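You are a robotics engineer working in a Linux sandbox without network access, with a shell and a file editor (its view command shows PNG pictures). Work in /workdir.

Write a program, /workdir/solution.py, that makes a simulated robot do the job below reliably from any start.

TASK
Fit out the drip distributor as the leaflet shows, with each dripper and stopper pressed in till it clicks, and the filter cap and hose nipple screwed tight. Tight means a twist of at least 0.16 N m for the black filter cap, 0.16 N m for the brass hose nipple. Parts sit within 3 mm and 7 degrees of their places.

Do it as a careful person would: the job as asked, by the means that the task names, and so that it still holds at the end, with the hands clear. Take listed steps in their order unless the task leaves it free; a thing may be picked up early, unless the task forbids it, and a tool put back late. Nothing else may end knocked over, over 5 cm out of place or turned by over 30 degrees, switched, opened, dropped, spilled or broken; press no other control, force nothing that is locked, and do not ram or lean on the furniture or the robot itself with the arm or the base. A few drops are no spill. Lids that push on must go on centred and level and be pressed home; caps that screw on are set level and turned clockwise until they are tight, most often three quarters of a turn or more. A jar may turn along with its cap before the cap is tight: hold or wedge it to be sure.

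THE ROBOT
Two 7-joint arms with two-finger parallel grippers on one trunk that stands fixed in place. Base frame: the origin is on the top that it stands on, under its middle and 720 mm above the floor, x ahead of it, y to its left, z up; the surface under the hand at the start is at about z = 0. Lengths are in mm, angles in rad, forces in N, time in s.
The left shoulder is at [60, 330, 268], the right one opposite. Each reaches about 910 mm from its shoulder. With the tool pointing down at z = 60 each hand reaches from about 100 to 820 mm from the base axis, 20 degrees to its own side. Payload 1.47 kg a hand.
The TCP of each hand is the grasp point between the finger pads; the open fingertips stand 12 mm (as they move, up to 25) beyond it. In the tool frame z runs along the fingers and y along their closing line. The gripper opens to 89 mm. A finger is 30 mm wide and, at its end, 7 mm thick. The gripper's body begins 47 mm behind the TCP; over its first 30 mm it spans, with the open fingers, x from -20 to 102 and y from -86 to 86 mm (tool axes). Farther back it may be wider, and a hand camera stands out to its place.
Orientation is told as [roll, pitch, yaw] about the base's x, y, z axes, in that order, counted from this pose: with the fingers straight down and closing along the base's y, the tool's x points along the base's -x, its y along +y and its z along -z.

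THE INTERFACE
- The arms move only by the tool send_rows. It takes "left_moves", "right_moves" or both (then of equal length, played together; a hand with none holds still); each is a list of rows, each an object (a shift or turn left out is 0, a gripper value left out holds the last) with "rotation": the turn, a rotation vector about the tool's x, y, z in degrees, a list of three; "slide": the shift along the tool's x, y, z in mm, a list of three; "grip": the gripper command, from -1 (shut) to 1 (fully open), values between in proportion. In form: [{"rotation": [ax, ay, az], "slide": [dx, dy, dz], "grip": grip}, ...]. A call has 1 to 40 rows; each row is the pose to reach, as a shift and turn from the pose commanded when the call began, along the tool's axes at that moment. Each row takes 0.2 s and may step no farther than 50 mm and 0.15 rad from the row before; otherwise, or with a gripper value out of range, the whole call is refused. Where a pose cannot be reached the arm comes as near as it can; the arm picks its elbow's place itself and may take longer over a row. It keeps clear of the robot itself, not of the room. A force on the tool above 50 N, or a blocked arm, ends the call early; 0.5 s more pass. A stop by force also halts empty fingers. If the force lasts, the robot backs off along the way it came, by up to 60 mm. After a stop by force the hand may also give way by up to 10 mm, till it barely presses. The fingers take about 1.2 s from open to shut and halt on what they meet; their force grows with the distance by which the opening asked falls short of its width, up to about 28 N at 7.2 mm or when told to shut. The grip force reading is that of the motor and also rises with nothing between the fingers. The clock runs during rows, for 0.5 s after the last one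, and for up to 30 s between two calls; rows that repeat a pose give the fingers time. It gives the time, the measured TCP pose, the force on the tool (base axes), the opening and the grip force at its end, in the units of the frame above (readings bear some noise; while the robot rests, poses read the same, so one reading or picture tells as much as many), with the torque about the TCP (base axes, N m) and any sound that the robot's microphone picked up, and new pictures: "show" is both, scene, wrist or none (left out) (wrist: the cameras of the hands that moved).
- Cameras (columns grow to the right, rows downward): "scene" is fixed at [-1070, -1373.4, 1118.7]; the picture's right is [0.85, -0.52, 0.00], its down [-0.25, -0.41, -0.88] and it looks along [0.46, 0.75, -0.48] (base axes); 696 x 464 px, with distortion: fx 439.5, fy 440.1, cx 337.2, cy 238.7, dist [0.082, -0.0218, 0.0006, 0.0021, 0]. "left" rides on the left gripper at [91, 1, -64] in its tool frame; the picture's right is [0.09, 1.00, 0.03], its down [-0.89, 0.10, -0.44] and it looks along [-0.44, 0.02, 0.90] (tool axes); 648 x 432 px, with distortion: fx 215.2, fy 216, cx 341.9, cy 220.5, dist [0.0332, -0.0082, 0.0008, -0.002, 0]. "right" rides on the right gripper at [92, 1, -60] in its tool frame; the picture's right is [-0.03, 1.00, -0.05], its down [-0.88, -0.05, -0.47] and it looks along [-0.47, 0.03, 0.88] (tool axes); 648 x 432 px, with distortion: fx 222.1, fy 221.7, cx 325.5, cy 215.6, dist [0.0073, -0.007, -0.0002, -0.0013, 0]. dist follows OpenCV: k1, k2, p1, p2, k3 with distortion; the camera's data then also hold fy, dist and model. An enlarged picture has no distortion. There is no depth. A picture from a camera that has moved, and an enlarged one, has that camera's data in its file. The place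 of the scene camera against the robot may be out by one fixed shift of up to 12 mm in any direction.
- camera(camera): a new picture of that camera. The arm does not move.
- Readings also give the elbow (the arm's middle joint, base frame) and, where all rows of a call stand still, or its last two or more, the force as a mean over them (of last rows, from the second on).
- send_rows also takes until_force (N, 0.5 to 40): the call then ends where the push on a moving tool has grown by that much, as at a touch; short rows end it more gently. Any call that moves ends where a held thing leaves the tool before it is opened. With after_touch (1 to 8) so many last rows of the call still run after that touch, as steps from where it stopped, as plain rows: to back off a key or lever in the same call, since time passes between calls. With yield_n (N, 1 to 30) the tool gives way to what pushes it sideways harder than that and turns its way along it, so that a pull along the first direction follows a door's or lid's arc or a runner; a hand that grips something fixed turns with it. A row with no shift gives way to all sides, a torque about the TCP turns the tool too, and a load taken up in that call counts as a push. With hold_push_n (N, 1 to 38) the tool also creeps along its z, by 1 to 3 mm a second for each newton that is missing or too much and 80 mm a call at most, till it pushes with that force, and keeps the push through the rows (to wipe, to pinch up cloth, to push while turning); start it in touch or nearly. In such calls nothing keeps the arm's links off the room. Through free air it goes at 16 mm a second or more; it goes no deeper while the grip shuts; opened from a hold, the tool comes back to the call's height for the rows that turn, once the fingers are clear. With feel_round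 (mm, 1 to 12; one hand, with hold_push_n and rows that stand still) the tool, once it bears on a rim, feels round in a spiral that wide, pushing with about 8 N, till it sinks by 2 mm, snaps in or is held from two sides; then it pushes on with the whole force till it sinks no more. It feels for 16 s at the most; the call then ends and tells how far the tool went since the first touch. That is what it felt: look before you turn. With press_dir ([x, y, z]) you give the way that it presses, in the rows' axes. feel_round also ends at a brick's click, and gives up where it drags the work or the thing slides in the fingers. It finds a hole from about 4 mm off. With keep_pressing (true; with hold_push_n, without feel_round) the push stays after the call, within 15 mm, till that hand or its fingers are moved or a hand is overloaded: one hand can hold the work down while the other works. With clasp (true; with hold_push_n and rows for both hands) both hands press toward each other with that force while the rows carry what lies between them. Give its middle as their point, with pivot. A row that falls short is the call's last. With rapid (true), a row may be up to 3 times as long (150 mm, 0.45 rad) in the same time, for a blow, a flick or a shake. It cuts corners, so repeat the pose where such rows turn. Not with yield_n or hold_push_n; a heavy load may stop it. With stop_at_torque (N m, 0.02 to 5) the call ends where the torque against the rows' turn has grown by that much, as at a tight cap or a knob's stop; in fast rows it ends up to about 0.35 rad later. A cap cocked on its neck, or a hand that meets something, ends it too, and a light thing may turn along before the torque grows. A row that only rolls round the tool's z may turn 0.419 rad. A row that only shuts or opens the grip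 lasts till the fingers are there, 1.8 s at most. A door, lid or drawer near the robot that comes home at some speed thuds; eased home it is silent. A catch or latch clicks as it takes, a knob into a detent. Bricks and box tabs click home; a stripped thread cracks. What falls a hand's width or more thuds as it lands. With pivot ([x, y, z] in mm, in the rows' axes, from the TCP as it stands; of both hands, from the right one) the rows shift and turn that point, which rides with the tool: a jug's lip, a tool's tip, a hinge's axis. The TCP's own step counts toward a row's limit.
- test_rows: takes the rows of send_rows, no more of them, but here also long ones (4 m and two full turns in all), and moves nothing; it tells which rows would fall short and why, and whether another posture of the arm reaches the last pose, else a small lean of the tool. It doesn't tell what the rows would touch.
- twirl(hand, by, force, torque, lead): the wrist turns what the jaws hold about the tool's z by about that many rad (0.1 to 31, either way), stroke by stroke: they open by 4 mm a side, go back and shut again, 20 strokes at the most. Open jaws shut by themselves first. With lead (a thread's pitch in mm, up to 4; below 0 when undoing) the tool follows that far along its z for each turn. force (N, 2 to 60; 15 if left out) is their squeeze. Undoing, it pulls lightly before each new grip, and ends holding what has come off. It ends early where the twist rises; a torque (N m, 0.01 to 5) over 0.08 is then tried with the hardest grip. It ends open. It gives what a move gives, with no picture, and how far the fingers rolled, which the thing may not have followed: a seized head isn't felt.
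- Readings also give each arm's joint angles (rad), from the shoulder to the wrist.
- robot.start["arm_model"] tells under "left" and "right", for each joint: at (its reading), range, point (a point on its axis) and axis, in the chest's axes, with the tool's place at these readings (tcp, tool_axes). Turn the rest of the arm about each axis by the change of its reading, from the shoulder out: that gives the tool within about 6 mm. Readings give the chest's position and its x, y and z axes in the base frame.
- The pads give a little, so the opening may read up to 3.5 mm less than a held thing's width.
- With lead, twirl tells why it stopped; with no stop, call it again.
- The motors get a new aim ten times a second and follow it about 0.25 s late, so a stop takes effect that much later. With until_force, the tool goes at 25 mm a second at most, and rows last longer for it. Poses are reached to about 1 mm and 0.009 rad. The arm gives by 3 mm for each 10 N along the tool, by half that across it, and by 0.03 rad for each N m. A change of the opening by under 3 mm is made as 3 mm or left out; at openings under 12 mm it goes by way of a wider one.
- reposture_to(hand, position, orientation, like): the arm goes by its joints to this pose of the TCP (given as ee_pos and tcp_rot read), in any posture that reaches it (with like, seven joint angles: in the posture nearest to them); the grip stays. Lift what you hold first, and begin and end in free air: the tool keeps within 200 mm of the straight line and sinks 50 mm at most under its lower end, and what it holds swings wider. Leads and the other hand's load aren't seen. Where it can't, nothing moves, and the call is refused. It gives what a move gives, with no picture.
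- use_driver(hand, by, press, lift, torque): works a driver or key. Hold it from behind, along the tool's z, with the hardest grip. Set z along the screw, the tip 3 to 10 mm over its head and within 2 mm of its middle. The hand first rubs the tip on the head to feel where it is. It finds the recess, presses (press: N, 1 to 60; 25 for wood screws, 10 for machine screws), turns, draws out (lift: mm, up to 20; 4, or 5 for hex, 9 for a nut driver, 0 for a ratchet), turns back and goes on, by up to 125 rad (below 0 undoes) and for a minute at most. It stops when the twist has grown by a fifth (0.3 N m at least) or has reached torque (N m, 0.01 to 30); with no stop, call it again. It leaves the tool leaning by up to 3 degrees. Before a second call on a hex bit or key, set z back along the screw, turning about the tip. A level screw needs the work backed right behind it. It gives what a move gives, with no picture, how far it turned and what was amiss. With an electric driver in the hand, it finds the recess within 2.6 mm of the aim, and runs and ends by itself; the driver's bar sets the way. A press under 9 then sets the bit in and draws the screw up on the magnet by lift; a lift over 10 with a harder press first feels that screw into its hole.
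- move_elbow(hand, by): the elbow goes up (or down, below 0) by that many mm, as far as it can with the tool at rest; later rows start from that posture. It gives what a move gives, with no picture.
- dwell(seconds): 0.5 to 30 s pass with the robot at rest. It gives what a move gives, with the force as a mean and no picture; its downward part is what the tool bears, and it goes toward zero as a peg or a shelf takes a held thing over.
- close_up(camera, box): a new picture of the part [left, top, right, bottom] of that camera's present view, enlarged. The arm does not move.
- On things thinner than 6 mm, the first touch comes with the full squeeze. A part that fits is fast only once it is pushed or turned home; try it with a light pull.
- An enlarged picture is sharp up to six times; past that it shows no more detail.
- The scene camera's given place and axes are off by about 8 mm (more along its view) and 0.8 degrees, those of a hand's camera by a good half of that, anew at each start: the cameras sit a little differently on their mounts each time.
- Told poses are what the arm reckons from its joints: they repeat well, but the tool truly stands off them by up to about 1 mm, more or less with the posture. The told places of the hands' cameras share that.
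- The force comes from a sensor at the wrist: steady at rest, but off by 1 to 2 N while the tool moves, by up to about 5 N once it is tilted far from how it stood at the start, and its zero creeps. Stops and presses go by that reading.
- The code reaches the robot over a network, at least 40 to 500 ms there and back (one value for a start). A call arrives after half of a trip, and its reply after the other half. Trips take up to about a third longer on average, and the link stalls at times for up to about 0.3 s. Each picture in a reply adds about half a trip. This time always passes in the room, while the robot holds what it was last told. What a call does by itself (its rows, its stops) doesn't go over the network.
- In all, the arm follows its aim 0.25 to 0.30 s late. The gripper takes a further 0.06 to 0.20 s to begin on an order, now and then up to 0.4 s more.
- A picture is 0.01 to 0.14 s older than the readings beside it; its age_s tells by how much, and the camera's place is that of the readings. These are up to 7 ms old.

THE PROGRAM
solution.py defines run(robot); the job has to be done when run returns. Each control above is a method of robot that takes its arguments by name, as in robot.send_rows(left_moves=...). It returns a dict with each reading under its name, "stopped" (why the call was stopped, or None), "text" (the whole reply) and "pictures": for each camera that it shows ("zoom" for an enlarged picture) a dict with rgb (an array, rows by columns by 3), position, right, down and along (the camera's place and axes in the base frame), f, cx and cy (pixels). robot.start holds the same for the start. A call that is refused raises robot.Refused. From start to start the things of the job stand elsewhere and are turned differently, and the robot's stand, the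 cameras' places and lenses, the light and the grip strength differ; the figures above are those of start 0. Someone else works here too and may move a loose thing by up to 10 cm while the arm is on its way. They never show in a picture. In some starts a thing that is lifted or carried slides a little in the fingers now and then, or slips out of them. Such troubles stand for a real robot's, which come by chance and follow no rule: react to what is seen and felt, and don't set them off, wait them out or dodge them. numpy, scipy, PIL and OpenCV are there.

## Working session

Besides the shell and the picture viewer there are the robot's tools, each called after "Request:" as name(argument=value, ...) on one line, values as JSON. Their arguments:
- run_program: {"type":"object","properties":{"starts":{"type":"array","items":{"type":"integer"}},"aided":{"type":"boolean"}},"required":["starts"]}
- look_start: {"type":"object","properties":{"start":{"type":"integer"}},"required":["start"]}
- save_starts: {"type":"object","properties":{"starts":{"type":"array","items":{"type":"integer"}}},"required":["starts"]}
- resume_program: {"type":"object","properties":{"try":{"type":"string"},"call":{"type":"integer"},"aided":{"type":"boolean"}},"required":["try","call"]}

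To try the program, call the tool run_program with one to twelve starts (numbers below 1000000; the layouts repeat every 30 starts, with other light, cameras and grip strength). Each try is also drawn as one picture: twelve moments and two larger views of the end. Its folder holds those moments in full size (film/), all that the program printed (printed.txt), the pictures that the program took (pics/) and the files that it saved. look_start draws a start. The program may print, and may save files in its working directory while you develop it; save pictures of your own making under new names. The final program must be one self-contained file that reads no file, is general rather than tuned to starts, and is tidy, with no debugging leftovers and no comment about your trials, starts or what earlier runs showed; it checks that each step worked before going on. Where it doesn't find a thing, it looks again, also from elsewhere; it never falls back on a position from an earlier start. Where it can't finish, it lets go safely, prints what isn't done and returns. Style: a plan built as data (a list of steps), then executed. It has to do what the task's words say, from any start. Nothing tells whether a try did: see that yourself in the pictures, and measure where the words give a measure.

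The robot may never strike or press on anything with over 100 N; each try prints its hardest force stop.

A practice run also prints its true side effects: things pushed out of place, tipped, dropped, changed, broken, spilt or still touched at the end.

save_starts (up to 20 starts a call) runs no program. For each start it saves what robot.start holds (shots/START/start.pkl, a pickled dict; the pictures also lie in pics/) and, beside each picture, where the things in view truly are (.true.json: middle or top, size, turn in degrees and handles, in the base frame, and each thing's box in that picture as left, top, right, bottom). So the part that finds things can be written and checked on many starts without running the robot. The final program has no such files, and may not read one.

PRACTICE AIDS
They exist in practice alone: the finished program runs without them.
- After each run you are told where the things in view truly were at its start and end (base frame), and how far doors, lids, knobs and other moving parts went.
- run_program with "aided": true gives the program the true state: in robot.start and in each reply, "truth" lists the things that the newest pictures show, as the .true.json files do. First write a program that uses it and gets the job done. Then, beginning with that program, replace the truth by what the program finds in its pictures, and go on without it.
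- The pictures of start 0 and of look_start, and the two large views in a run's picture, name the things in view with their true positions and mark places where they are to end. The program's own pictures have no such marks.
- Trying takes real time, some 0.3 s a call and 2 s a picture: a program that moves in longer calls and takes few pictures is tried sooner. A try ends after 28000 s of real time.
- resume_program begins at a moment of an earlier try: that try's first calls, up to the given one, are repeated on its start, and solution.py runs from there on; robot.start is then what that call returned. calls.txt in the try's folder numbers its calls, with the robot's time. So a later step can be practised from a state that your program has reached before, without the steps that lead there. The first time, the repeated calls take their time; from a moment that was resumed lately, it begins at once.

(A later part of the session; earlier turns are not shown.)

```bash
cd /workdir && wc -l src/*.py && cat src/00_head.py src/50_arm.py
```

```text
    91 src/00_head.py
   160 src/10_kin.py
    80 src/20_cam.py
   172 src/25_fit.py
   214 src/27_shape.py
   106 src/30_map.py
    85 src/35_room.py
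   148 src/40_parts.py
   302 src/50_arm.py
   120 src/60_survey.py
    56 src/65_find.py
   138 src/70_grasp.py
   242 src/80_handle.py
   199 src/90_fitter.py
  2113 total
"""Fit out the drip distributor as its leaflet shows.

Lengths are in mm, forces in N.  Poses are 4x4 matrices in the base frame.  The plan
(PLAN, at the end of the file) is a list of steps that the Fitter carries out in order.
"""
import itertools
import re
from contextlib import suppress
from dataclasses import dataclass, field, replace

import cv2
import numpy as np
from scipy import ndimage
from scipy.linalg import block_diag
from scipy.optimize import least_squares
from scipy.spatial import cKDTree
from scipy.spatial.transform import Rotation


class Trouble(Exception):
    """An action did not work; the step it belongs to may be tried again."""


class NoWay(Trouble):
    """An arm does not get to where it should."""


class Failure(Exception):
    """A step cannot be done."""


# ---------------------------------------------------------------- geometry

UP = np.array([0.0, 0.0, 1.0])


def norm(v):
    return np.linalg.norm(v, axis=-1)


def unit(v):
    return v / np.maximum(norm(v), 1e-9)[..., None]


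def pose(rotation=np.eye(3), position=(0.0, 0.0, 0.0)):
    result = np.eye(4)
    result[:3, :3], result[:3, 3] = rotation, position
    return result


def shifted(frame, by):
    return pose(frame[:3, :3], frame[:3, 3] + by)


def to_base(frame, points):
    return points @ frame[:3, :3].T + frame[:3, 3]


def to_local(frame, points):
    return (points - frame[:3, 3]) @ frame[:3, :3]


def turn(vector):
    return Rotation.from_rotvec(vector).as_matrix()


def direction(heading, elevation=0.0):
    """Unit vector for a compass heading and an elevation, both in degrees."""
    h, e = np.radians([heading, elevation])
    return np.array([np.cos(h) * np.cos(e), np.sin(h) * np.cos(e), np.sin(e)])


def heading_of(vector):
    return float(np.degrees(np.arctan2(vector[1], vector[0])))


def elevation_of(vector):
    return float(np.degrees(np.arctan2(vector[2], norm(vector[:2]))))


def attitude(heading, lean=0.0):
    """Tool axes with the camera's side toward `heading`; a positive lean raises the camera."""
    return turn(UP * np.radians(heading)) @ turn([0, -np.radians(lean), 0]) @ np.diag([1.0, -1, -1])


def frame_along(axis, position):
    """A frame with z along `axis` and a level x."""
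    x = direction(heading_of(axis) + 90)
    return pose(np.column_stack([x, np.cross(axis, x), axis]), position)


# ---------------------------------------------------------------- moving an arm

class Arm:
    """One arm with its hand and camera; `readings` are shared with the other arm."""

    def __init__(self, robot, side, readings, room):
        self.robot, self.side, self.readings, self.room = robot, side, readings, room
        self.chain = Chain(robot.start, side)
        self.mount = Mount()
        self.lens = View(robot.start["pictures"][side], self.mount)
        self.mount.told = np.linalg.inv(self.tool) @ self.lens.told
        self.other = None
        self.rest = self.posture
        self.base = self.chain.points[0] * [1, 1, 0]
        self.outward = np.sign(self.base[1])
        self.load = np.zeros((0, 4))
        self.heard = ""
        self.barred = []  # tool poses that the robot would not take
        self.random = np.random.default_rng(1)

    def read(self, name):
        return np.array(self.readings[f"{self.side}_{name}"], float)

    @property
    def tool(self):
        rotation = Rotation.from_euler("xyz", self.read("tcp_rot")).as_matrix()
        return pose(rotation @ attitude(180), self.read("ee_pos"))

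    @property
    def posture(self):
        return self.read("joint angles")

    @property
    def opening(self):
        return float(self.read("width"))

    @property
    def camera(self):
        """The camera's pose in tool axes."""
        return self.mount.told @ self.mount.correction

    def call(self, control, **arguments):
        try:
            reply = getattr(self.robot, control)(**arguments)
        except self.robot.Refused as refusal:
            raise Trouble(f"{control} was refused: {refusal}") from refusal
        self.readings.update(reply)
        self.heard += str(reply.get("heard", ""))
        return reply

    # pictures

    def _view(self, picture):
        upper, fore, _ = self.balls(self.posture)
        return View(picture, self.mount, self.opening,
                    np.vstack([self.neighbours(), self.chain.column, upper[0], fore[0], self.room.fitted]))

    def settled(self):
        self.call("dwell", seconds=0.5)
        return self

    def look(self):
        return self._view(self.call("camera", camera=self.side)["pictures"][self.side])

    def close_up(self, point, span):
        """An enlarged picture that shows about `span` mm from top to bottom round a point."""
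        self.lens.told = self.tool @ self.mount.told
        share = np.clip(span * self.lens.pixels_per_mm(point) / self.lens.size[1], 1 / 6, 0.9)
        half = self.lens.size * share / 2
        middle = np.clip(self.lens.project(point), half, self.lens.size - half)
        box = [int(round(v)) for v in (*(middle - half), *(middle + half))]
        return self._view(self.call("close_up", camera=self.side, box=box)["pictures"]["zoom"])

    # straight moves

    def send(self, rows, **options):
        return self.call("send_rows", **{f"{self.side}_moves": rows}, **options)

    def rows_to(self, target, step):
        way = np.linalg.inv(self.tool) @ target
        slide, spin = way[:3, 3], Rotation.from_matrix(way[:3, :3]).as_rotvec(degrees=True)
        count = int(np.clip(np.ceil(max(norm(slide) / step, norm(spin) / 7)), 1, 40))
        return [{"slide": (slide * t).tolist(), "rotation": (spin * t).tolist()}
                for t in np.arange(1, count + 1) / count]

    def reaches(self, target):
        """Whether the robot knows a posture for a tool pose that it holds to be clear of itself."""
        rows = {f"{self.side}_moves": self.rows_to(target, 50)[-1:]}
        return "no clear posture" not in self.call("test_rows", **rows)["text"]

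    def move(self, target, step=25.0, within=2.0):
        """A straight move through free air."""
        for _ in range(3):
            stopped = self.send(self.rows_to(target, step))["stopped"]
            off = norm(self.tool[:3, 3] - target[:3, 3])
            if stopped or off < within:
                break
        if stopped and "near the" not in stopped:
            raise Trouble(f"the {self.side} hand was stopped: {stopped}")
        if stopped or off > 5:
            raise NoWay(f"the {self.side} hand fell short")

    def rise(self, by, step=10.0):
        self.move(shifted(self.tool, UP * by), step)

    def feel(self, target, force, step=4.0):
        """A straight move that ends at a touch; tells whether there was one."""
        return bool(self.send(self.rows_to(target, step), until_force=force)["stopped"])

    def push_down(self, force, rows, **options):
        """Bear down with a force, allowing for the arm's giving more across the tool than along it."""
        down = -self.tool[2, :3]
        way = down if "feel_round" in options else unit(down * [2.5, 2.5, 1])
        return self.send([{}] * rows, hold_push_n=force * float(way @ down), press_dir=way.tolist(), **options)

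    def wriggle_down(self, force, axis_point):
        """Bear down while twisting to and fro about an upright axis, until the tool sinks no more."""
        for _ in range(8):
            before = self.tool
            down = -before[2, :3]
            self.send([{"rotation": (down * angle).tolist()} for angle in (8, 0, -8, 0) * 3],
                      hold_push_n=force, press_dir=down.tolist(), pivot=to_local(before, axis_point).tolist())
            if before[2, 3] - self.tool[2, 3] < 1:
                break

    def grip(self, opening):
        return self.send([{"grip": float(np.clip(2 * opening / FULL_OPENING - 1, -1, 1))}])

    # moves by the joints

    def balls(self, postures, opening=None):
        hand = hand_balls(self.opening if opening is None else opening, self.camera[:3, 3])
        return self.chain.balls(postures, np.vstack([hand, self.load]))

    def neighbours(self, parked=False, margin=0.0):
        """Balls round the mast and the other arm, as it stands or once it is parked."""
        other = self.other.balls(self.other.rest if parked else self.other.posture)
        other = np.vstack([self.other.chain.column] + [balls[0] for balls in other])
        return np.vstack([MAST, other + [0, 0, 0, margin]])

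    def clearance(self, postures, opening=None, with_hand=True, parked=False):
        """The least gap to the robot itself and to the room, for each posture."""
        upper, fore, hand = self.balls(postures, opening)
        outer = np.concatenate([fore[:, 5:], hand], axis=1)
        return np.min([ball_gap(np.concatenate([upper, fore, hand], 1), self.neighbours(parked, 35)) - 5,
                       ball_gap(outer, self.chain.column), ball_gap(outer, upper[:, :5]) + 10,
                       self.room.ball_gap(np.concatenate([upper, fore] + [hand] * with_hand, 1))],
                      axis=0)

    def postures_for(self, tools, margin=10.0, **options):
        """Clear postures for a list of tool poses, with the index of the pose of each."""
        if not len(tools):
            return np.zeros((0, 7)), np.zeros(0, int)
        postures, index = self.chain.solve(np.array(tools))
        clear = self.clearance(postures, **options) > margin if len(index) else []
        return postures[clear], index[clear]

    def _passable(self, start, end, margin):
        count = int(np.abs(end - start) @ [25, 25, 15, 20, 10, 10, 4]) + 3
        postures = np.linspace(start, end, count)
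        return all(self.clearance(part).min() >= margin for part in (postures[1::5], postures))

    def _shortened(self, way, margin):
        kept = [0]
        while kept[-1] < len(way) - 1:
            here = kept[-1]
            kept.append(next(i for i in range(len(way) - 1, here, -1)
                             if i == here + 1 or self._passable(way[here], way[i], margin)))
        return [way[i] for i in kept]

    def _way_out(self, posture):
        """Postures that lead from a tight place into the open, with ever more room."""
        way, gaps = [posture], [self.clearance(posture)[0]]
        while gaps[-1] < 60 and len(way) < 25:
            steps = way[-1] + 0.1 * unit(self.random.normal(size=(150, 7)))
            steps = np.clip(steps, self.chain.low + 0.1, self.chain.high - 0.1)
            room = self.clearance(steps)
            if room.max() < gaps[-1] + 0.2:
                break
            way.append(steps[room.argmax()])
            gaps.append(room.max())
        return way[:-1:3] + way[-1:]

    def _raised(self, posture):
        tool = self.chain.forward(posture)[0][0]
        tools = np.array([shifted(tool, UP * rise) for rise in (0, 50, 120, 240)])
        postures, good = self.chain.follow(tools, np.tile(posture, (len(tools), 1)))
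        return [posture] + list(postures[1:][good[1:]])

    def _explore(self, start, goal, margin):
        """A way found by growing two random trees toward each other."""
        trees = [[[end] + [above] * (above is not end) for above in self._raised(end)
                  if above is end or self._passable(end, above, margin)] for end in (start, goal)]
        low = np.maximum(np.minimum(start, goal) - 0.9, self.chain.low + 0.1)
        high = np.minimum(np.maximum(start, goal) + 0.9, self.chain.high - 0.1)
        for attempt in range(1000):
            tree, other = trees[attempt % 2], trees[1 - attempt % 2]
            aim = self.random.uniform(low, high)
            if attempt % 6 < 4:  # mostly aim at postures that carry the wrist high
                aim[1:4] = self.random.uniform([-1.1, -0.2, 1.2], [0.0, 0.2, 2.4])
            branch = min(tree, key=lambda way: norm(way[-1] - aim))
            stride = self.random.uniform(0.4, 2.0)
            tip = branch[-1] + (aim - branch[-1]) * min(1.0, stride / norm(aim - branch[-1]))
            if self._passable(branch[-1], tip, margin):
                tree.append(branch + [tip])
                rest = min(other, key=lambda way: norm(way[-1] - tip))
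                if self._passable(tip, rest[-1], margin):
                    way = tree[-1] + rest[::-1]
                    return way[::-1] if attempt % 2 else way
        raise NoWay(f"no free way for the {self.side} arm")

    def _way(self, start, goal, margin):
        """Postures to pass, in straight lines of the joints, from a start to a goal."""
        margin = min(margin, self.clearance(np.array([start, goal])).min() - 2)
        pairs = itertools.product(enumerate(self._raised(start)), enumerate(self._raised(goal)))
        for (_, first), (_, last) in sorted(pairs, key=lambda pair: pair[0][0] + pair[1][0]):
            way = [start, first, last, goal]
            if all(self._passable(way[i], way[i + 1], margin) for i in (1, 0, 2)):
                return self._shortened(way, margin)
        return self._shortened(self._explore(start, goal, margin), margin)

    def _wide_way(self, start, goal, margin):
        out, back = self._way_out(start), self._way_out(goal)[::-1]
        return out[:-1] + self._way(out[-1], back[0], margin) + back[1:]

    def _hop(self, start, end):
        """One move by the joints; in halves where the tool would swing wide or it is refused."""
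        tools = self.chain.forward(np.linspace(start, end, 15))[0]
        track = tools[:, :3, 3]
        swing = norm(track - np.linspace(track[0], track[-1], 15)).max()
        if swing < 130 and track[:, 2].min() > min(track[0, 2], track[-1, 2]) - 25:
            angles = Rotation.from_matrix(tools[-1, :3, :3] @ attitude(180)).as_euler("xyz")
            try:
                reply = self.call("reposture_to", hand=self.side, position=track[-1].tolist(),
                                  orientation=angles.tolist(), like=end.tolist())
            except Trouble:
                if np.abs(end - start).max() < 0.3:
                    return self.move(tools[-1], 15)
            else:
                if reply["stopped"]:
                    raise Trouble(f"the {self.side} arm was stopped: {reply['stopped']}")
                return None
        self._hop(start, (start + end) / 2)
        return self._hop((start + end) / 2, end)

    def travel(self, goal):
        """Go to a posture; where the robot balks at the short way, by one that keeps farther off."""
        attempts = [(self._way, 14), (self._wide_way, 35), (self._wide_way, 20), (self._wide_way, 8)]
        while np.abs(goal - self.posture).max() > 0.02:
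            planner, margin = attempts.pop(0)
            try:
                way = planner(self.posture, goal, margin)
                for start, end in zip(way, way[1:]):
                    self._hop(start, end)
                return
            except NoWay:
                if not attempts:
                    raise

    def travel_to_any(self, tools, extra_cost=None):
        """Go to the handiest of several tool poses; gives its index."""
        postures, index = self.postures_for(tools)
        if not len(index):
            raise Trouble(f"the {self.side} arm has no clear posture there")
        cost = self.chain.strain(postures) + 0.5 * np.abs(postures - self.posture).max(axis=1)
        best = np.argmin(cost if extra_cost is None else cost + np.asarray(extra_cost)[index])
        self.travel(postures[best])
        return index[best]

    def looking(self, eye, heading, slant=0.0):
        """The tool pose that puts the camera at `eye`, looking down but for a slant."""
        along = self.camera[:3, 2]
        rotation = attitude(heading, np.degrees(np.arctan2(-along[0], along[2])) - slant)
        return pose(rotation, eye - rotation @ self.camera[:3, 3])

    def viewpoint(self, point, eye, earlier=()):
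        """The cost and the posture for an open view of a point, from as near to `eye` as may be."""
        best = np.inf, None
        for aside, rise in ((0, 0), (0, 80), (60, 0), (60, 120), (130, 40), (130, 180), (220, 120)):
            detour = aside / 50 + rise / 100
            eyes = [eye + UP * rise + aside * direction(h) for h in range(0, 360, 45 if aside else 360)]
            eyes = [e for e in eyes if all(norm(unit(e - point) - unit(o - point)) > 0.25 for o in earlier)]
            if detour + 0.8 > best[0] or not eyes:
                continue
            tools = np.array([self.looking(e, heading, slant) for e in eyes
                              for heading in range(0, 360, 30) for slant in (0, 20)])
            seen_at = unit((np.linalg.inv(tools @ self.camera) @ [*point, 1])[:, :3])
            tools = tools[(seen_at[:, 2] > 0.78) & (seen_at[:, 1] < 0.36)]
            postures, index = self.postures_for(tools, 14, opening=FULL_OPENING, parked=True)
            if len(index):
                upper, fore, hand = self.balls(postures, FULL_OPENING)
                ray = np.linspace((tools[index] @ self.camera)[:, :, 3], [*point, 22], 12, axis=1)
                fixed = np.vstack([self.neighbours(parked=True), self.chain.column])
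                gap = np.minimum(ball_gap(ray[:, 2:], np.concatenate([upper, fore, hand[:, :10]], 1)),
                                 ball_gap(ray[:, :-1], fixed))
                cost = (detour + self.chain.strain(postures) + np.maximum(0, -gap) / 3
                        + 0.7 * np.abs(postures - self.posture).max(axis=1))
                if cost.min() < best[0]:
                    best = cost.min(), postures[cost.argmin()]
        return best
```

```bash
cd /workdir && cat src/90_fitter.py src/80_handle.py
```

```text
# ---------------------------------------------------------------- the steps

TIGHTENING = 0.3   # N m to screw with
TIGHT = 0.2        # N m that must at least have been felt; the task asks for 0.16
THREAD_LEADS = {NIPPLE.name: 1.8, CAP.name: 3.2}


class Fitter:
    """Carries out the steps of the plan, and checks each."""

    def __init__(self, bench):
        self.bench, self.handler = bench, Handler(bench)
        self.scale = bench.distributor.scale

    def goal(self, kind, seat):
        return Body(kind.pieces, pose(position=self.bench.distributor.point([seat.x, seat.y, seat.top])), self.scale)

    def release(self):
        """Ease off, open the fingers a little and lift them clear."""
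        if self.handler.hold:
            arm = self.handler.hold.arm.settled()
            self.handler.let_go(arm.opening + 8)
            arm.rise(HOVER)

    def over(self, goal, width, tips_at, leans):
        """Bring an empty hand over a seated part; gives it and the pose with its tips that high."""
        tools = [pose(attitude(0, lean), UP * tips_at * self.scale - attitude(0, lean)[:, 2] * fingertip(width))
                 for lean in leans]
        grasps = Grasps(width, np.array(tools), np.abs(leans) / 10)
        offers = [(arm, grasps) for arm in self.bench.arms]
        stance = self.handler.approach(best_stance, offers, goal, ((12 if width else 0, 0.0),))
        if stance is None:
            raise Trouble("neither hand gets over the seat")
        arm = stance.arm
        arm.move(shifted(stance.tool, UP * (36 if width else 15)))
        return arm, stance.tool

    def height_by_touch(self, kind, goal):
        """Touch the part's top with shut fingers; gives the arm, and how much too high the top is."""
        arm, tool = self.over(goal, 0, kind.head, (0, -12, 12, -24, 24))
        arm.heard = ""
        arm.feel(shifted(tool, -UP * 9), 3, 1.5)
        return arm, arm.tool[2, 3] - tool[2, 3]

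    def is_home(self, kind, goal):
        arm, proud = self.height_by_touch(kind, goal)
        arm.rise(HOVER)
        return abs(proud) < 3

    def is_seen(self, kind, goal, arm=None):
        """Whether a picture shows the part in its seat; one by the arm that is there may do."""
        def shown(view):
            seen = sighted(kind, view, goal, (1, 1, 1, 1, 1, 1, 0), 3)
            return seen is not None and stands_out(kind, seen, view) > kind.contrast / 2

        if arm and shown(arm.close_up(goal.middle, 70)):
            return True
        return any(map(shown, self.bench.inspect(goal.middle, 80)[0]))

    @staticmethod
    def clicks(arm, forces):
        """Bear down with growing force until a click has been heard."""
        for force in forces:
            if "snap" in arm.heard or "click" in arm.heard:
                break
            arm.push_down(force, 8)
        return "snap" in arm.heard or "click" in arm.heard

    def press_in(self, kind, seat, goal):
        self.handler.bring(kind, seat, goal, proud=5.5)
        arm = self.handler.hold and self.handler.hold.arm
        clicked = arm and self.clicks(arm, (14, 22))
        self.release()
        if not self.is_seen(kind, goal, arm):
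            raise Trouble(f"the {kind.name} is not in its port")
        for _ in range(2):
            if not clicked:
                arm, _ = self.height_by_touch(kind, goal)
                clicked = self.clicks(arm, (26, 32, 38, 38))
                arm.rise(HOVER)
        if not clicked:
            raise Failure(f"the {kind.name} stands in its port but did not click")

    def straddle(self, kind, goal):
        """Lower open fingers, straight from above, to both sides of a seated part."""
        _, top, radius = kind.waist
        arm, tool = self.over(goal, 2 * radius * self.scale, max(top - 16, 8), (0,))
        arm.feel(tool, 5)
        return arm

    def slide_in(self, kind, seat, goal):
        self.handler.bring(kind, seat, goal, proud=-kind.foot * self.scale - 3.5)
        if self.handler.hold:
            self.handler.hold.arm.wriggle_down(8, goal.middle)
            if self.handler.hold.body.middle[2] - goal.middle[2] > 18:
                raise Trouble(f"the {kind.name} sticks in its well")
            self.release()
        else:
            arm = self.straddle(kind, goal)
            arm.grip(0)
            arm.wriggle_down(10, goal.middle)
            arm.grip(arm.opening + 8)
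            arm.rise(HOVER)
        if not self.is_home(kind, goal):
            raise Trouble(f"the {kind.name} is not down in its well")

    def twirls_tight(self, arm, kind):
        """Turn the part between the fingers for as long as it and the arm will go."""
        for _ in range(7):
            stopped = arm.call("twirl", hand=arm.side, by=6.0, force=20, torque=TIGHTENING,
                               lead=THREAD_LEADS[kind.name] * self.scale)["stopped"] or ""
            twists = [float(twist) for twist in re.findall(r"([\d.]+) N m", stopped)]
            if "torque asked for" in stopped or max(twists, default=0) >= TIGHT:
                return True
            if "no room" in stopped or arm.chain.slack(arm.posture) < 0.03:
                return False
        raise Trouble(f"the {kind.name} does not become tight")

    def tighten(self, kind, goal):
        """Screw down a part that stands on its thread, in a new posture whenever a joint runs out."""
        for _ in range(10):
            arm = self.straddle(kind, goal)
            try:
                if self.twirls_tight(arm, kind):
                    return
            finally:
                arm.grip(2 * kind.waist[2] * self.scale + 12)
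                arm.rise(HOVER)
        raise Trouble(f"the arm has no room to turn the {kind.name}")

    def screw_on(self, kind, seat, goal):
        self.handler.bring(kind, seat, goal, proud=(3.5 * THREAD_LEADS[kind.name] + 3) * self.scale)
        self.release()
        self.tighten(kind, goal)
        if not self.is_home(kind, goal):
            raise Failure(f"the {kind.name} is tight but stands too high")

    def carry_out(self, step):
        seat = SEATS[step.seat]
        goal = self.goal(step.part, seat)
        try:
            for tries_left in (2, 1, 0):
                try:
                    return step.action(self, step.part, seat, goal)
                except Trouble:
                    self.handler.regain()
                    self.handler.finder.expect(step.part, goal.middle)
                    if not tries_left:
                        raise
        finally:
            room = self.bench.room
            room.fitted = np.vstack([room.fitted, [*goal.point(UP * 7), step.part.waist[2]]])
            room.add_solid(goal)


@dataclass(frozen=True)
class Step:
    action: object
    part: Kind
    seat: str

    def __str__(self):
        return f"{self.part.name} at the {self.seat}"


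# The leaflet's steps in its order; the ports are counted from the filter's end.
PLAN = [
    Step(Fitter.screw_on, NIPPLE, "inlet"),
    Step(Fitter.slide_in, FILTER, "well"),
    Step(Fitter.screw_on, CAP, "well"),
    Step(Fitter.press_in, RED, "back port 1"),
    Step(Fitter.press_in, RED, "front port 3"),
    Step(Fitter.press_in, RED, "back port 4"),
    Step(Fitter.press_in, BLUE, "front port 1"),
    Step(Fitter.press_in, BLUE, "front port 4"),
    Step(Fitter.press_in, GREEN, "back port 2"),
    Step(Fitter.press_in, WHITE, "front port 2"),
    Step(Fitter.press_in, WHITE, "back port 3"),
]


def run(robot):
    bench, fitter, undone = Bench(robot), None, list(PLAN)
    try:
        bench.survey()
        fitter = Fitter(bench)
        for step in PLAN:
            fitter.carry_out(step)
            undone.pop(0)
    except (Trouble, Failure) as reason:
        print(f"Stopped: {reason}. Not done: {', '.join(map(str, undone))}.")
        if fitter:
            with suppress(Trouble):
                fitter.handler.put_aside()
    else:
        print("The drip distributor is fitted out.")
    for arm in bench.arms:
        with suppress(Trouble):
            arm.travel(arm.rest)
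# ---------------------------------------------------------------- taking and placing parts

FITTING_LEANS = (-45, -37, -30, -15, 0, 15, 30, 40, 50, 57, 65)
TURNING_LEANS = range(-120, 151, 15)
SKEWS = (18, 35, 55, 72, 88)


@dataclass
class Hold:
    """A part in a hand; `part` is given in the tool's axes."""
    arm: Arm
    kind: Kind
    part: Body
    width: float
    tilt: float

    @property
    def body(self):
        return replace(self.part, frame=self.arm.tool @ self.part.frame)

    @property
    def offers(self):
        return [(self.arm, Grasps(self.width, np.linalg.inv(self.part.frame)[None], np.zeros(1)))]

    @property
    def square(self):
        return abs(self.part.axis[1]) < 0.15

    def measure(self, beyond=0.0):
        """See how the part sits between the fingers, and note it if it has moved beyond so far."""
        tool, body = self.arm.tool, self.body
        pitched = [body.changed(np.array([0, 0, 0, *(tool[:3, 1] * pitch), 0])) for pitch in range(-21, 22, 6)]
        view = self.arm.close_up(body.middle, 30 + self.kind.head - self.kind.foot)
        seen = sighted(self.kind, view, body, (1.2, 0.5, 0.15, 0.4, 3, 0.4, 0), 9, pitched)
        if seen and abs(to_local(tool, seen.middle)[1]) < 2 and norm(seen.vertices - body.vertices).max() > beyond:
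            self.part = replace(seen, frame=np.linalg.inv(tool) @ seen.frame)

    def tool_for(self, goal):
        """The tool pose, turned least from the present one, that stands the part at a goal."""
        rotation = turn(np.cross(self.body.axis, UP)) @ self.arm.tool[:3, :3]
        return pose(rotation, goal.frame[:3, 3] - rotation @ self.part.frame[:3, 3])


def stands_in(part, goal, proud):
    off = part.middle - goal.middle
    return part.axis[2] > 0.97 and norm(off[:2]) < 4 and off[2] < proud + 2


class Handler:
    """Brings loose parts to their seats, laying them down in between if they lie awkwardly."""

    def __init__(self, bench):
        self.bench, self.room, self.finder = bench, bench.room, Finder(bench)
        self.scale, self.hold = bench.distributor.scale, None

    def choose(self, kind, part, offers, detour):
        """The stance for taking a part: fit for its seat, unless a detour is much the cheaper."""
        best = best_stance(offers, part)
        for skew in (0, *SKEWS):
            if best.cost > detour + (5.5 if skew else 2.5):
                grasps = (skew_grasps(kind, self.scale, skew) if skew
                          else side_grasps(kind, self.scale, TURNING_LEANS))
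                other = best_stance([(arm, grasps) for arm in self.bench.arms], part)
                if other.cost + detour < best.cost:
                    best = replace(other, cost=other.cost + detour, direct=False)
        return best

    def approach(self, choice, *arguments):
        """Hover over the best stance that a choice gives and the robot agrees to; else None."""
        for _ in range(25):
            stance = choice(*arguments)
            if stance.arm is None:
                break
            arm = self.bench.use(stance.arm)
            if self.hold is None and abs(arm.opening - stance.opening) > 1.5:
                arm.grip(stance.opening)
            arm.barred.append(stance.tool)
            if arm.reaches(stance.tool) and arm.reaches(shifted(stance.tool, UP * HOVER)):
                arm.travel(stance.posture)
                arm.barred.pop()
                return stance
        return None

    def take(self, kind, stance):
        arm, part = stance.arm, stance.body
        self.room.missed.append(stance.tool)
        arm.move(shifted(stance.tool, UP * 45))
        view = arm.close_up(part.middle, 45 + kind.head - kind.foot)
        seen = sighted(kind, view, part, (2, 2, 0.1, 0, 0, 4, 0), 8, level=True,
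                       screened=self.room.screened(view, part.middle))
        if seen is None or norm(seen.middle - part.middle) > 7:
            raise Trouble(f"the {kind.name} is no longer where it was")
        target = seen.frame @ np.linalg.inv(part.frame) @ stance.tool
        arm.move(shifted(target, UP * 34))
        if arm.feel(target, 5):
            if arm.tool[2, 3] - target[2, 3] > 2.5:
                raise Trouble(f"the fingers met something on their way to the {kind.name}")
            arm.rise(0.5)
        arm.grip(0)
        arm.rise(HOVER)
        if arm.opening < 3:
            raise Trouble(f"the fingers missed the {kind.name}")
        held = replace(seen, frame=np.linalg.inv(target) @ seen.frame)
        self.hold = Hold(arm, kind, held, stance.width, elevation_of(seen.axis))
        arm.load = np.array([[*held.point(UP * z), kind.waist[2]] for z in (kind.foot + 6, kind.head - 6)])
        self.room.missed.pop()
        self.room.mark(part, present=False)

    def pick_up(self, kind, part, offers, detour):
        """Take a part; tells whether it is held in a way that is fit for its seat."""
        stance = self.approach(self.choose, kind, part, offers, detour)
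        if stance is None:
            raise Trouble(f"neither hand gets at the {kind.name}")
        self.take(kind, stance)
        as_planned = 0.83 < stance.arm.opening / stance.width < 1.1
        if self.hold.square and as_planned:
            self.hold.measure(beyond=4)
        return stance.direct and as_planned

    def let_go(self, opening):
        arm, self.hold = self.hold.arm, None
        arm.load = np.zeros((0, 4))
        arm.grip(opening)

    def clear_spots(self, *near):
        """Free places on the table, well apart, the handiest first."""
        room, grid = self.room, self.room.grid[::6, ::6] + UP * self.room.table
        free = distance_to((room.margined > 5) | room.stands, MAP_STEP)[::6, ::6]
        cost = (sum(norm(grid - point) for point in near) / 150 + np.maximum(0, 60 - free) / 8
                + sum(np.maximum(0, 220 - norm(grid - arm.base)) for arm in self.bench.arms) / 25)
        cost[(free < 24) | (np.abs(grid[..., 0] - 290) > 200)] = np.inf
        while np.isfinite(cost.min()):
            spot = grid.reshape(-1, 3)[cost.argmin()]
            yield cost.min(), spot.astype(float)
            cost[norm(grid - spot) < 70] = np.inf

    def resting_place(self, offers):
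        """The stance for leaving the held part a little over a free place."""
        hold, best = self.hold, Stance(np.inf)
        for lift, tilt in itertools.product((2, 12), (hold.kind.tilts[0], hold.tilt)):
            spots = self.clear_spots(hold.body.middle, self.bench.distributor.frame[:3, 3])
            headings = range(0, 360, 360 if tilt == 90 else 45)
            for (price, spot), heading in itertools.product(itertools.islice(spots, 9), headings):
                if price / 2 + 4.8 < best.cost:
                    body = hold.kind.placed(spot, direction(heading, tilt), self.scale)
                    stance = best_stance(hold.offers, resting(body, spot[2] + lift), LEAVING)
                    body, cost = resting(body, spot[2]), price / 2 + stance.cost
                    if cost + 3.5 < best.cost:
                        cost += min(20, best_stance(offers, body).cost)
                        best = replace(stance, cost=cost) if cost < best.cost else best
            if best.arm:
                break
        return best

    def lay_down(self, offers):
        """Put the held part on a free place, turned so that it can be taken for its seat."""
        kind, stance = self.hold.kind, self.approach(self.resting_place, offers)
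        if stance is None:
            raise Trouble(f"there is no place to lay the {kind.name} down")
        arm, place = stance.arm, resting(stance.body, self.room.table)
        arm.move(shifted(stance.tool, UP * 20))
        arm.feel(shifted(stance.tool, place.middle - stance.body.middle - UP * 4), 3, 2.5)
        self.let_go(arm.opening + 9)
        self.room.mark(place, present=True)
        self.finder.expect(kind, place.middle)
        arm.rise(HOVER)

    def put_aside(self):
        """Let go safely of a part that is still held: on a free place, else straight below."""
        if self.hold:
            with suppress(Trouble):
                self.lay_down([])
        if self.hold:
            arm = self.hold.arm
            arm.feel(shifted(arm.tool, UP * (self.room.table - arm.tool[2, 3])), 3)
            self.let_go(arm.opening + 9)
            arm.rise(HOVER)

    def seat_as_seen(self, seat, goal):
        """The goal, moved to where the carrying hand's camera sees the seat's bore."""
        bore = replace(self.bench.distributor, pieces=(seat.rim(seat.bore),))
        view = self.hold.arm.close_up(bore.middle, 40 + 2 * seat.wall)
        hidden = hand_mask(view, view.opening).astype(np.uint8)
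        fill_hull(hidden, view.project(self.hold.body.vertices))
        seen = refine(bore, [(view, -blurred(brightness(view), 1.0), hidden > 0)], (1, 1, 0.7, 0, 0, 0, 0))
        change = seen.middle - bore.middle
        return goal.moved_to(goal.middle + change * (seen.match > 0.5 and norm(change) < 3.5))

    def set_in(self, seat, stance, proud):
        """Lower the held part into its seat, until it stands no more than `proud` too high."""
        hold, arm, goal = self.hold, stance.arm, stance.body
        clear = 4 - hold.kind.foot * self.scale
        aside = -22 * unit(stance.tool[:3, 0] * [1, 1, 0]) * (stance.tool[2, 0] > 0.2)
        arm.move(shifted(stance.tool, UP * max(40, clear + 12) + aside))
        hold.measure()
        target = hold.tool_for(self.seat_as_seen(seat, goal))
        arm.move(shifted(target, UP * max(30, clear)))
        if arm.feel(shifted(target, UP * clear), 5):
            raise Trouble("the hand met something over the seat")
        arm.move(shifted(target, UP * clear), within=0.3)
        arm.heard = ""
        arm.feel(shifted(target, -UP * 4), 4, 2)
        if arm.tool[2, 3] - target[2, 3] > proud:
            arm.push_down(9, 2, feel_round=4)
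        if arm.tool[2, 3] - target[2, 3] > proud or arm.opening < 3:
            raise Trouble(f"the {hold.kind.name} did not go into its seat")

    def regain(self):
        """After a mishap: hands up and clear, and see whether the part is still held."""
        for arm in self.bench.arms:
            if arm.tool[2, 3] < self.room.table + 125:
                with suppress(Trouble):
                    arm.rise(min(HOVER, self.room.table + 125 - arm.tool[2, 3]))
        if self.hold and self.hold.arm.settled().opening < 3:
            self.finder.expect(self.hold.kind, resting(self.hold.body, self.room.table).middle)
            self.let_go(FULL_OPENING)

    def bring(self, kind, seat, goal, proud):
        """Find a part and stand it in its seat; a hand still holds it, unless it was found there."""
        grasps, detour, tries = side_grasps(kind, self.scale, FITTING_LEANS), 3.0, 0
        for _ in range(16):
            offers, part = list(offers_for(self.bench.arms, goal, grasps)), None
            try:
                if self.hold is None:
                    part = self.finder.find(kind)
                    if stands_in(part, goal, proud):
                        return None
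                    tries = 2 if self.pick_up(kind, part, offers, detour) else 0
                    part = None
                tries -= 1
                stance = tries >= 0 and self.approach(best_stance, self.hold.offers, goal, LEAVING)
                if stance:
                    return self.set_in(seat, stance, proud)
                self.lay_down(offers)
                detour *= 1.6
            except Trouble:
                if part:
                    self.finder.expect(kind, part.middle)
                self.regain()
        raise Failure(f"the {kind.name} could not be brought to its seat")
```

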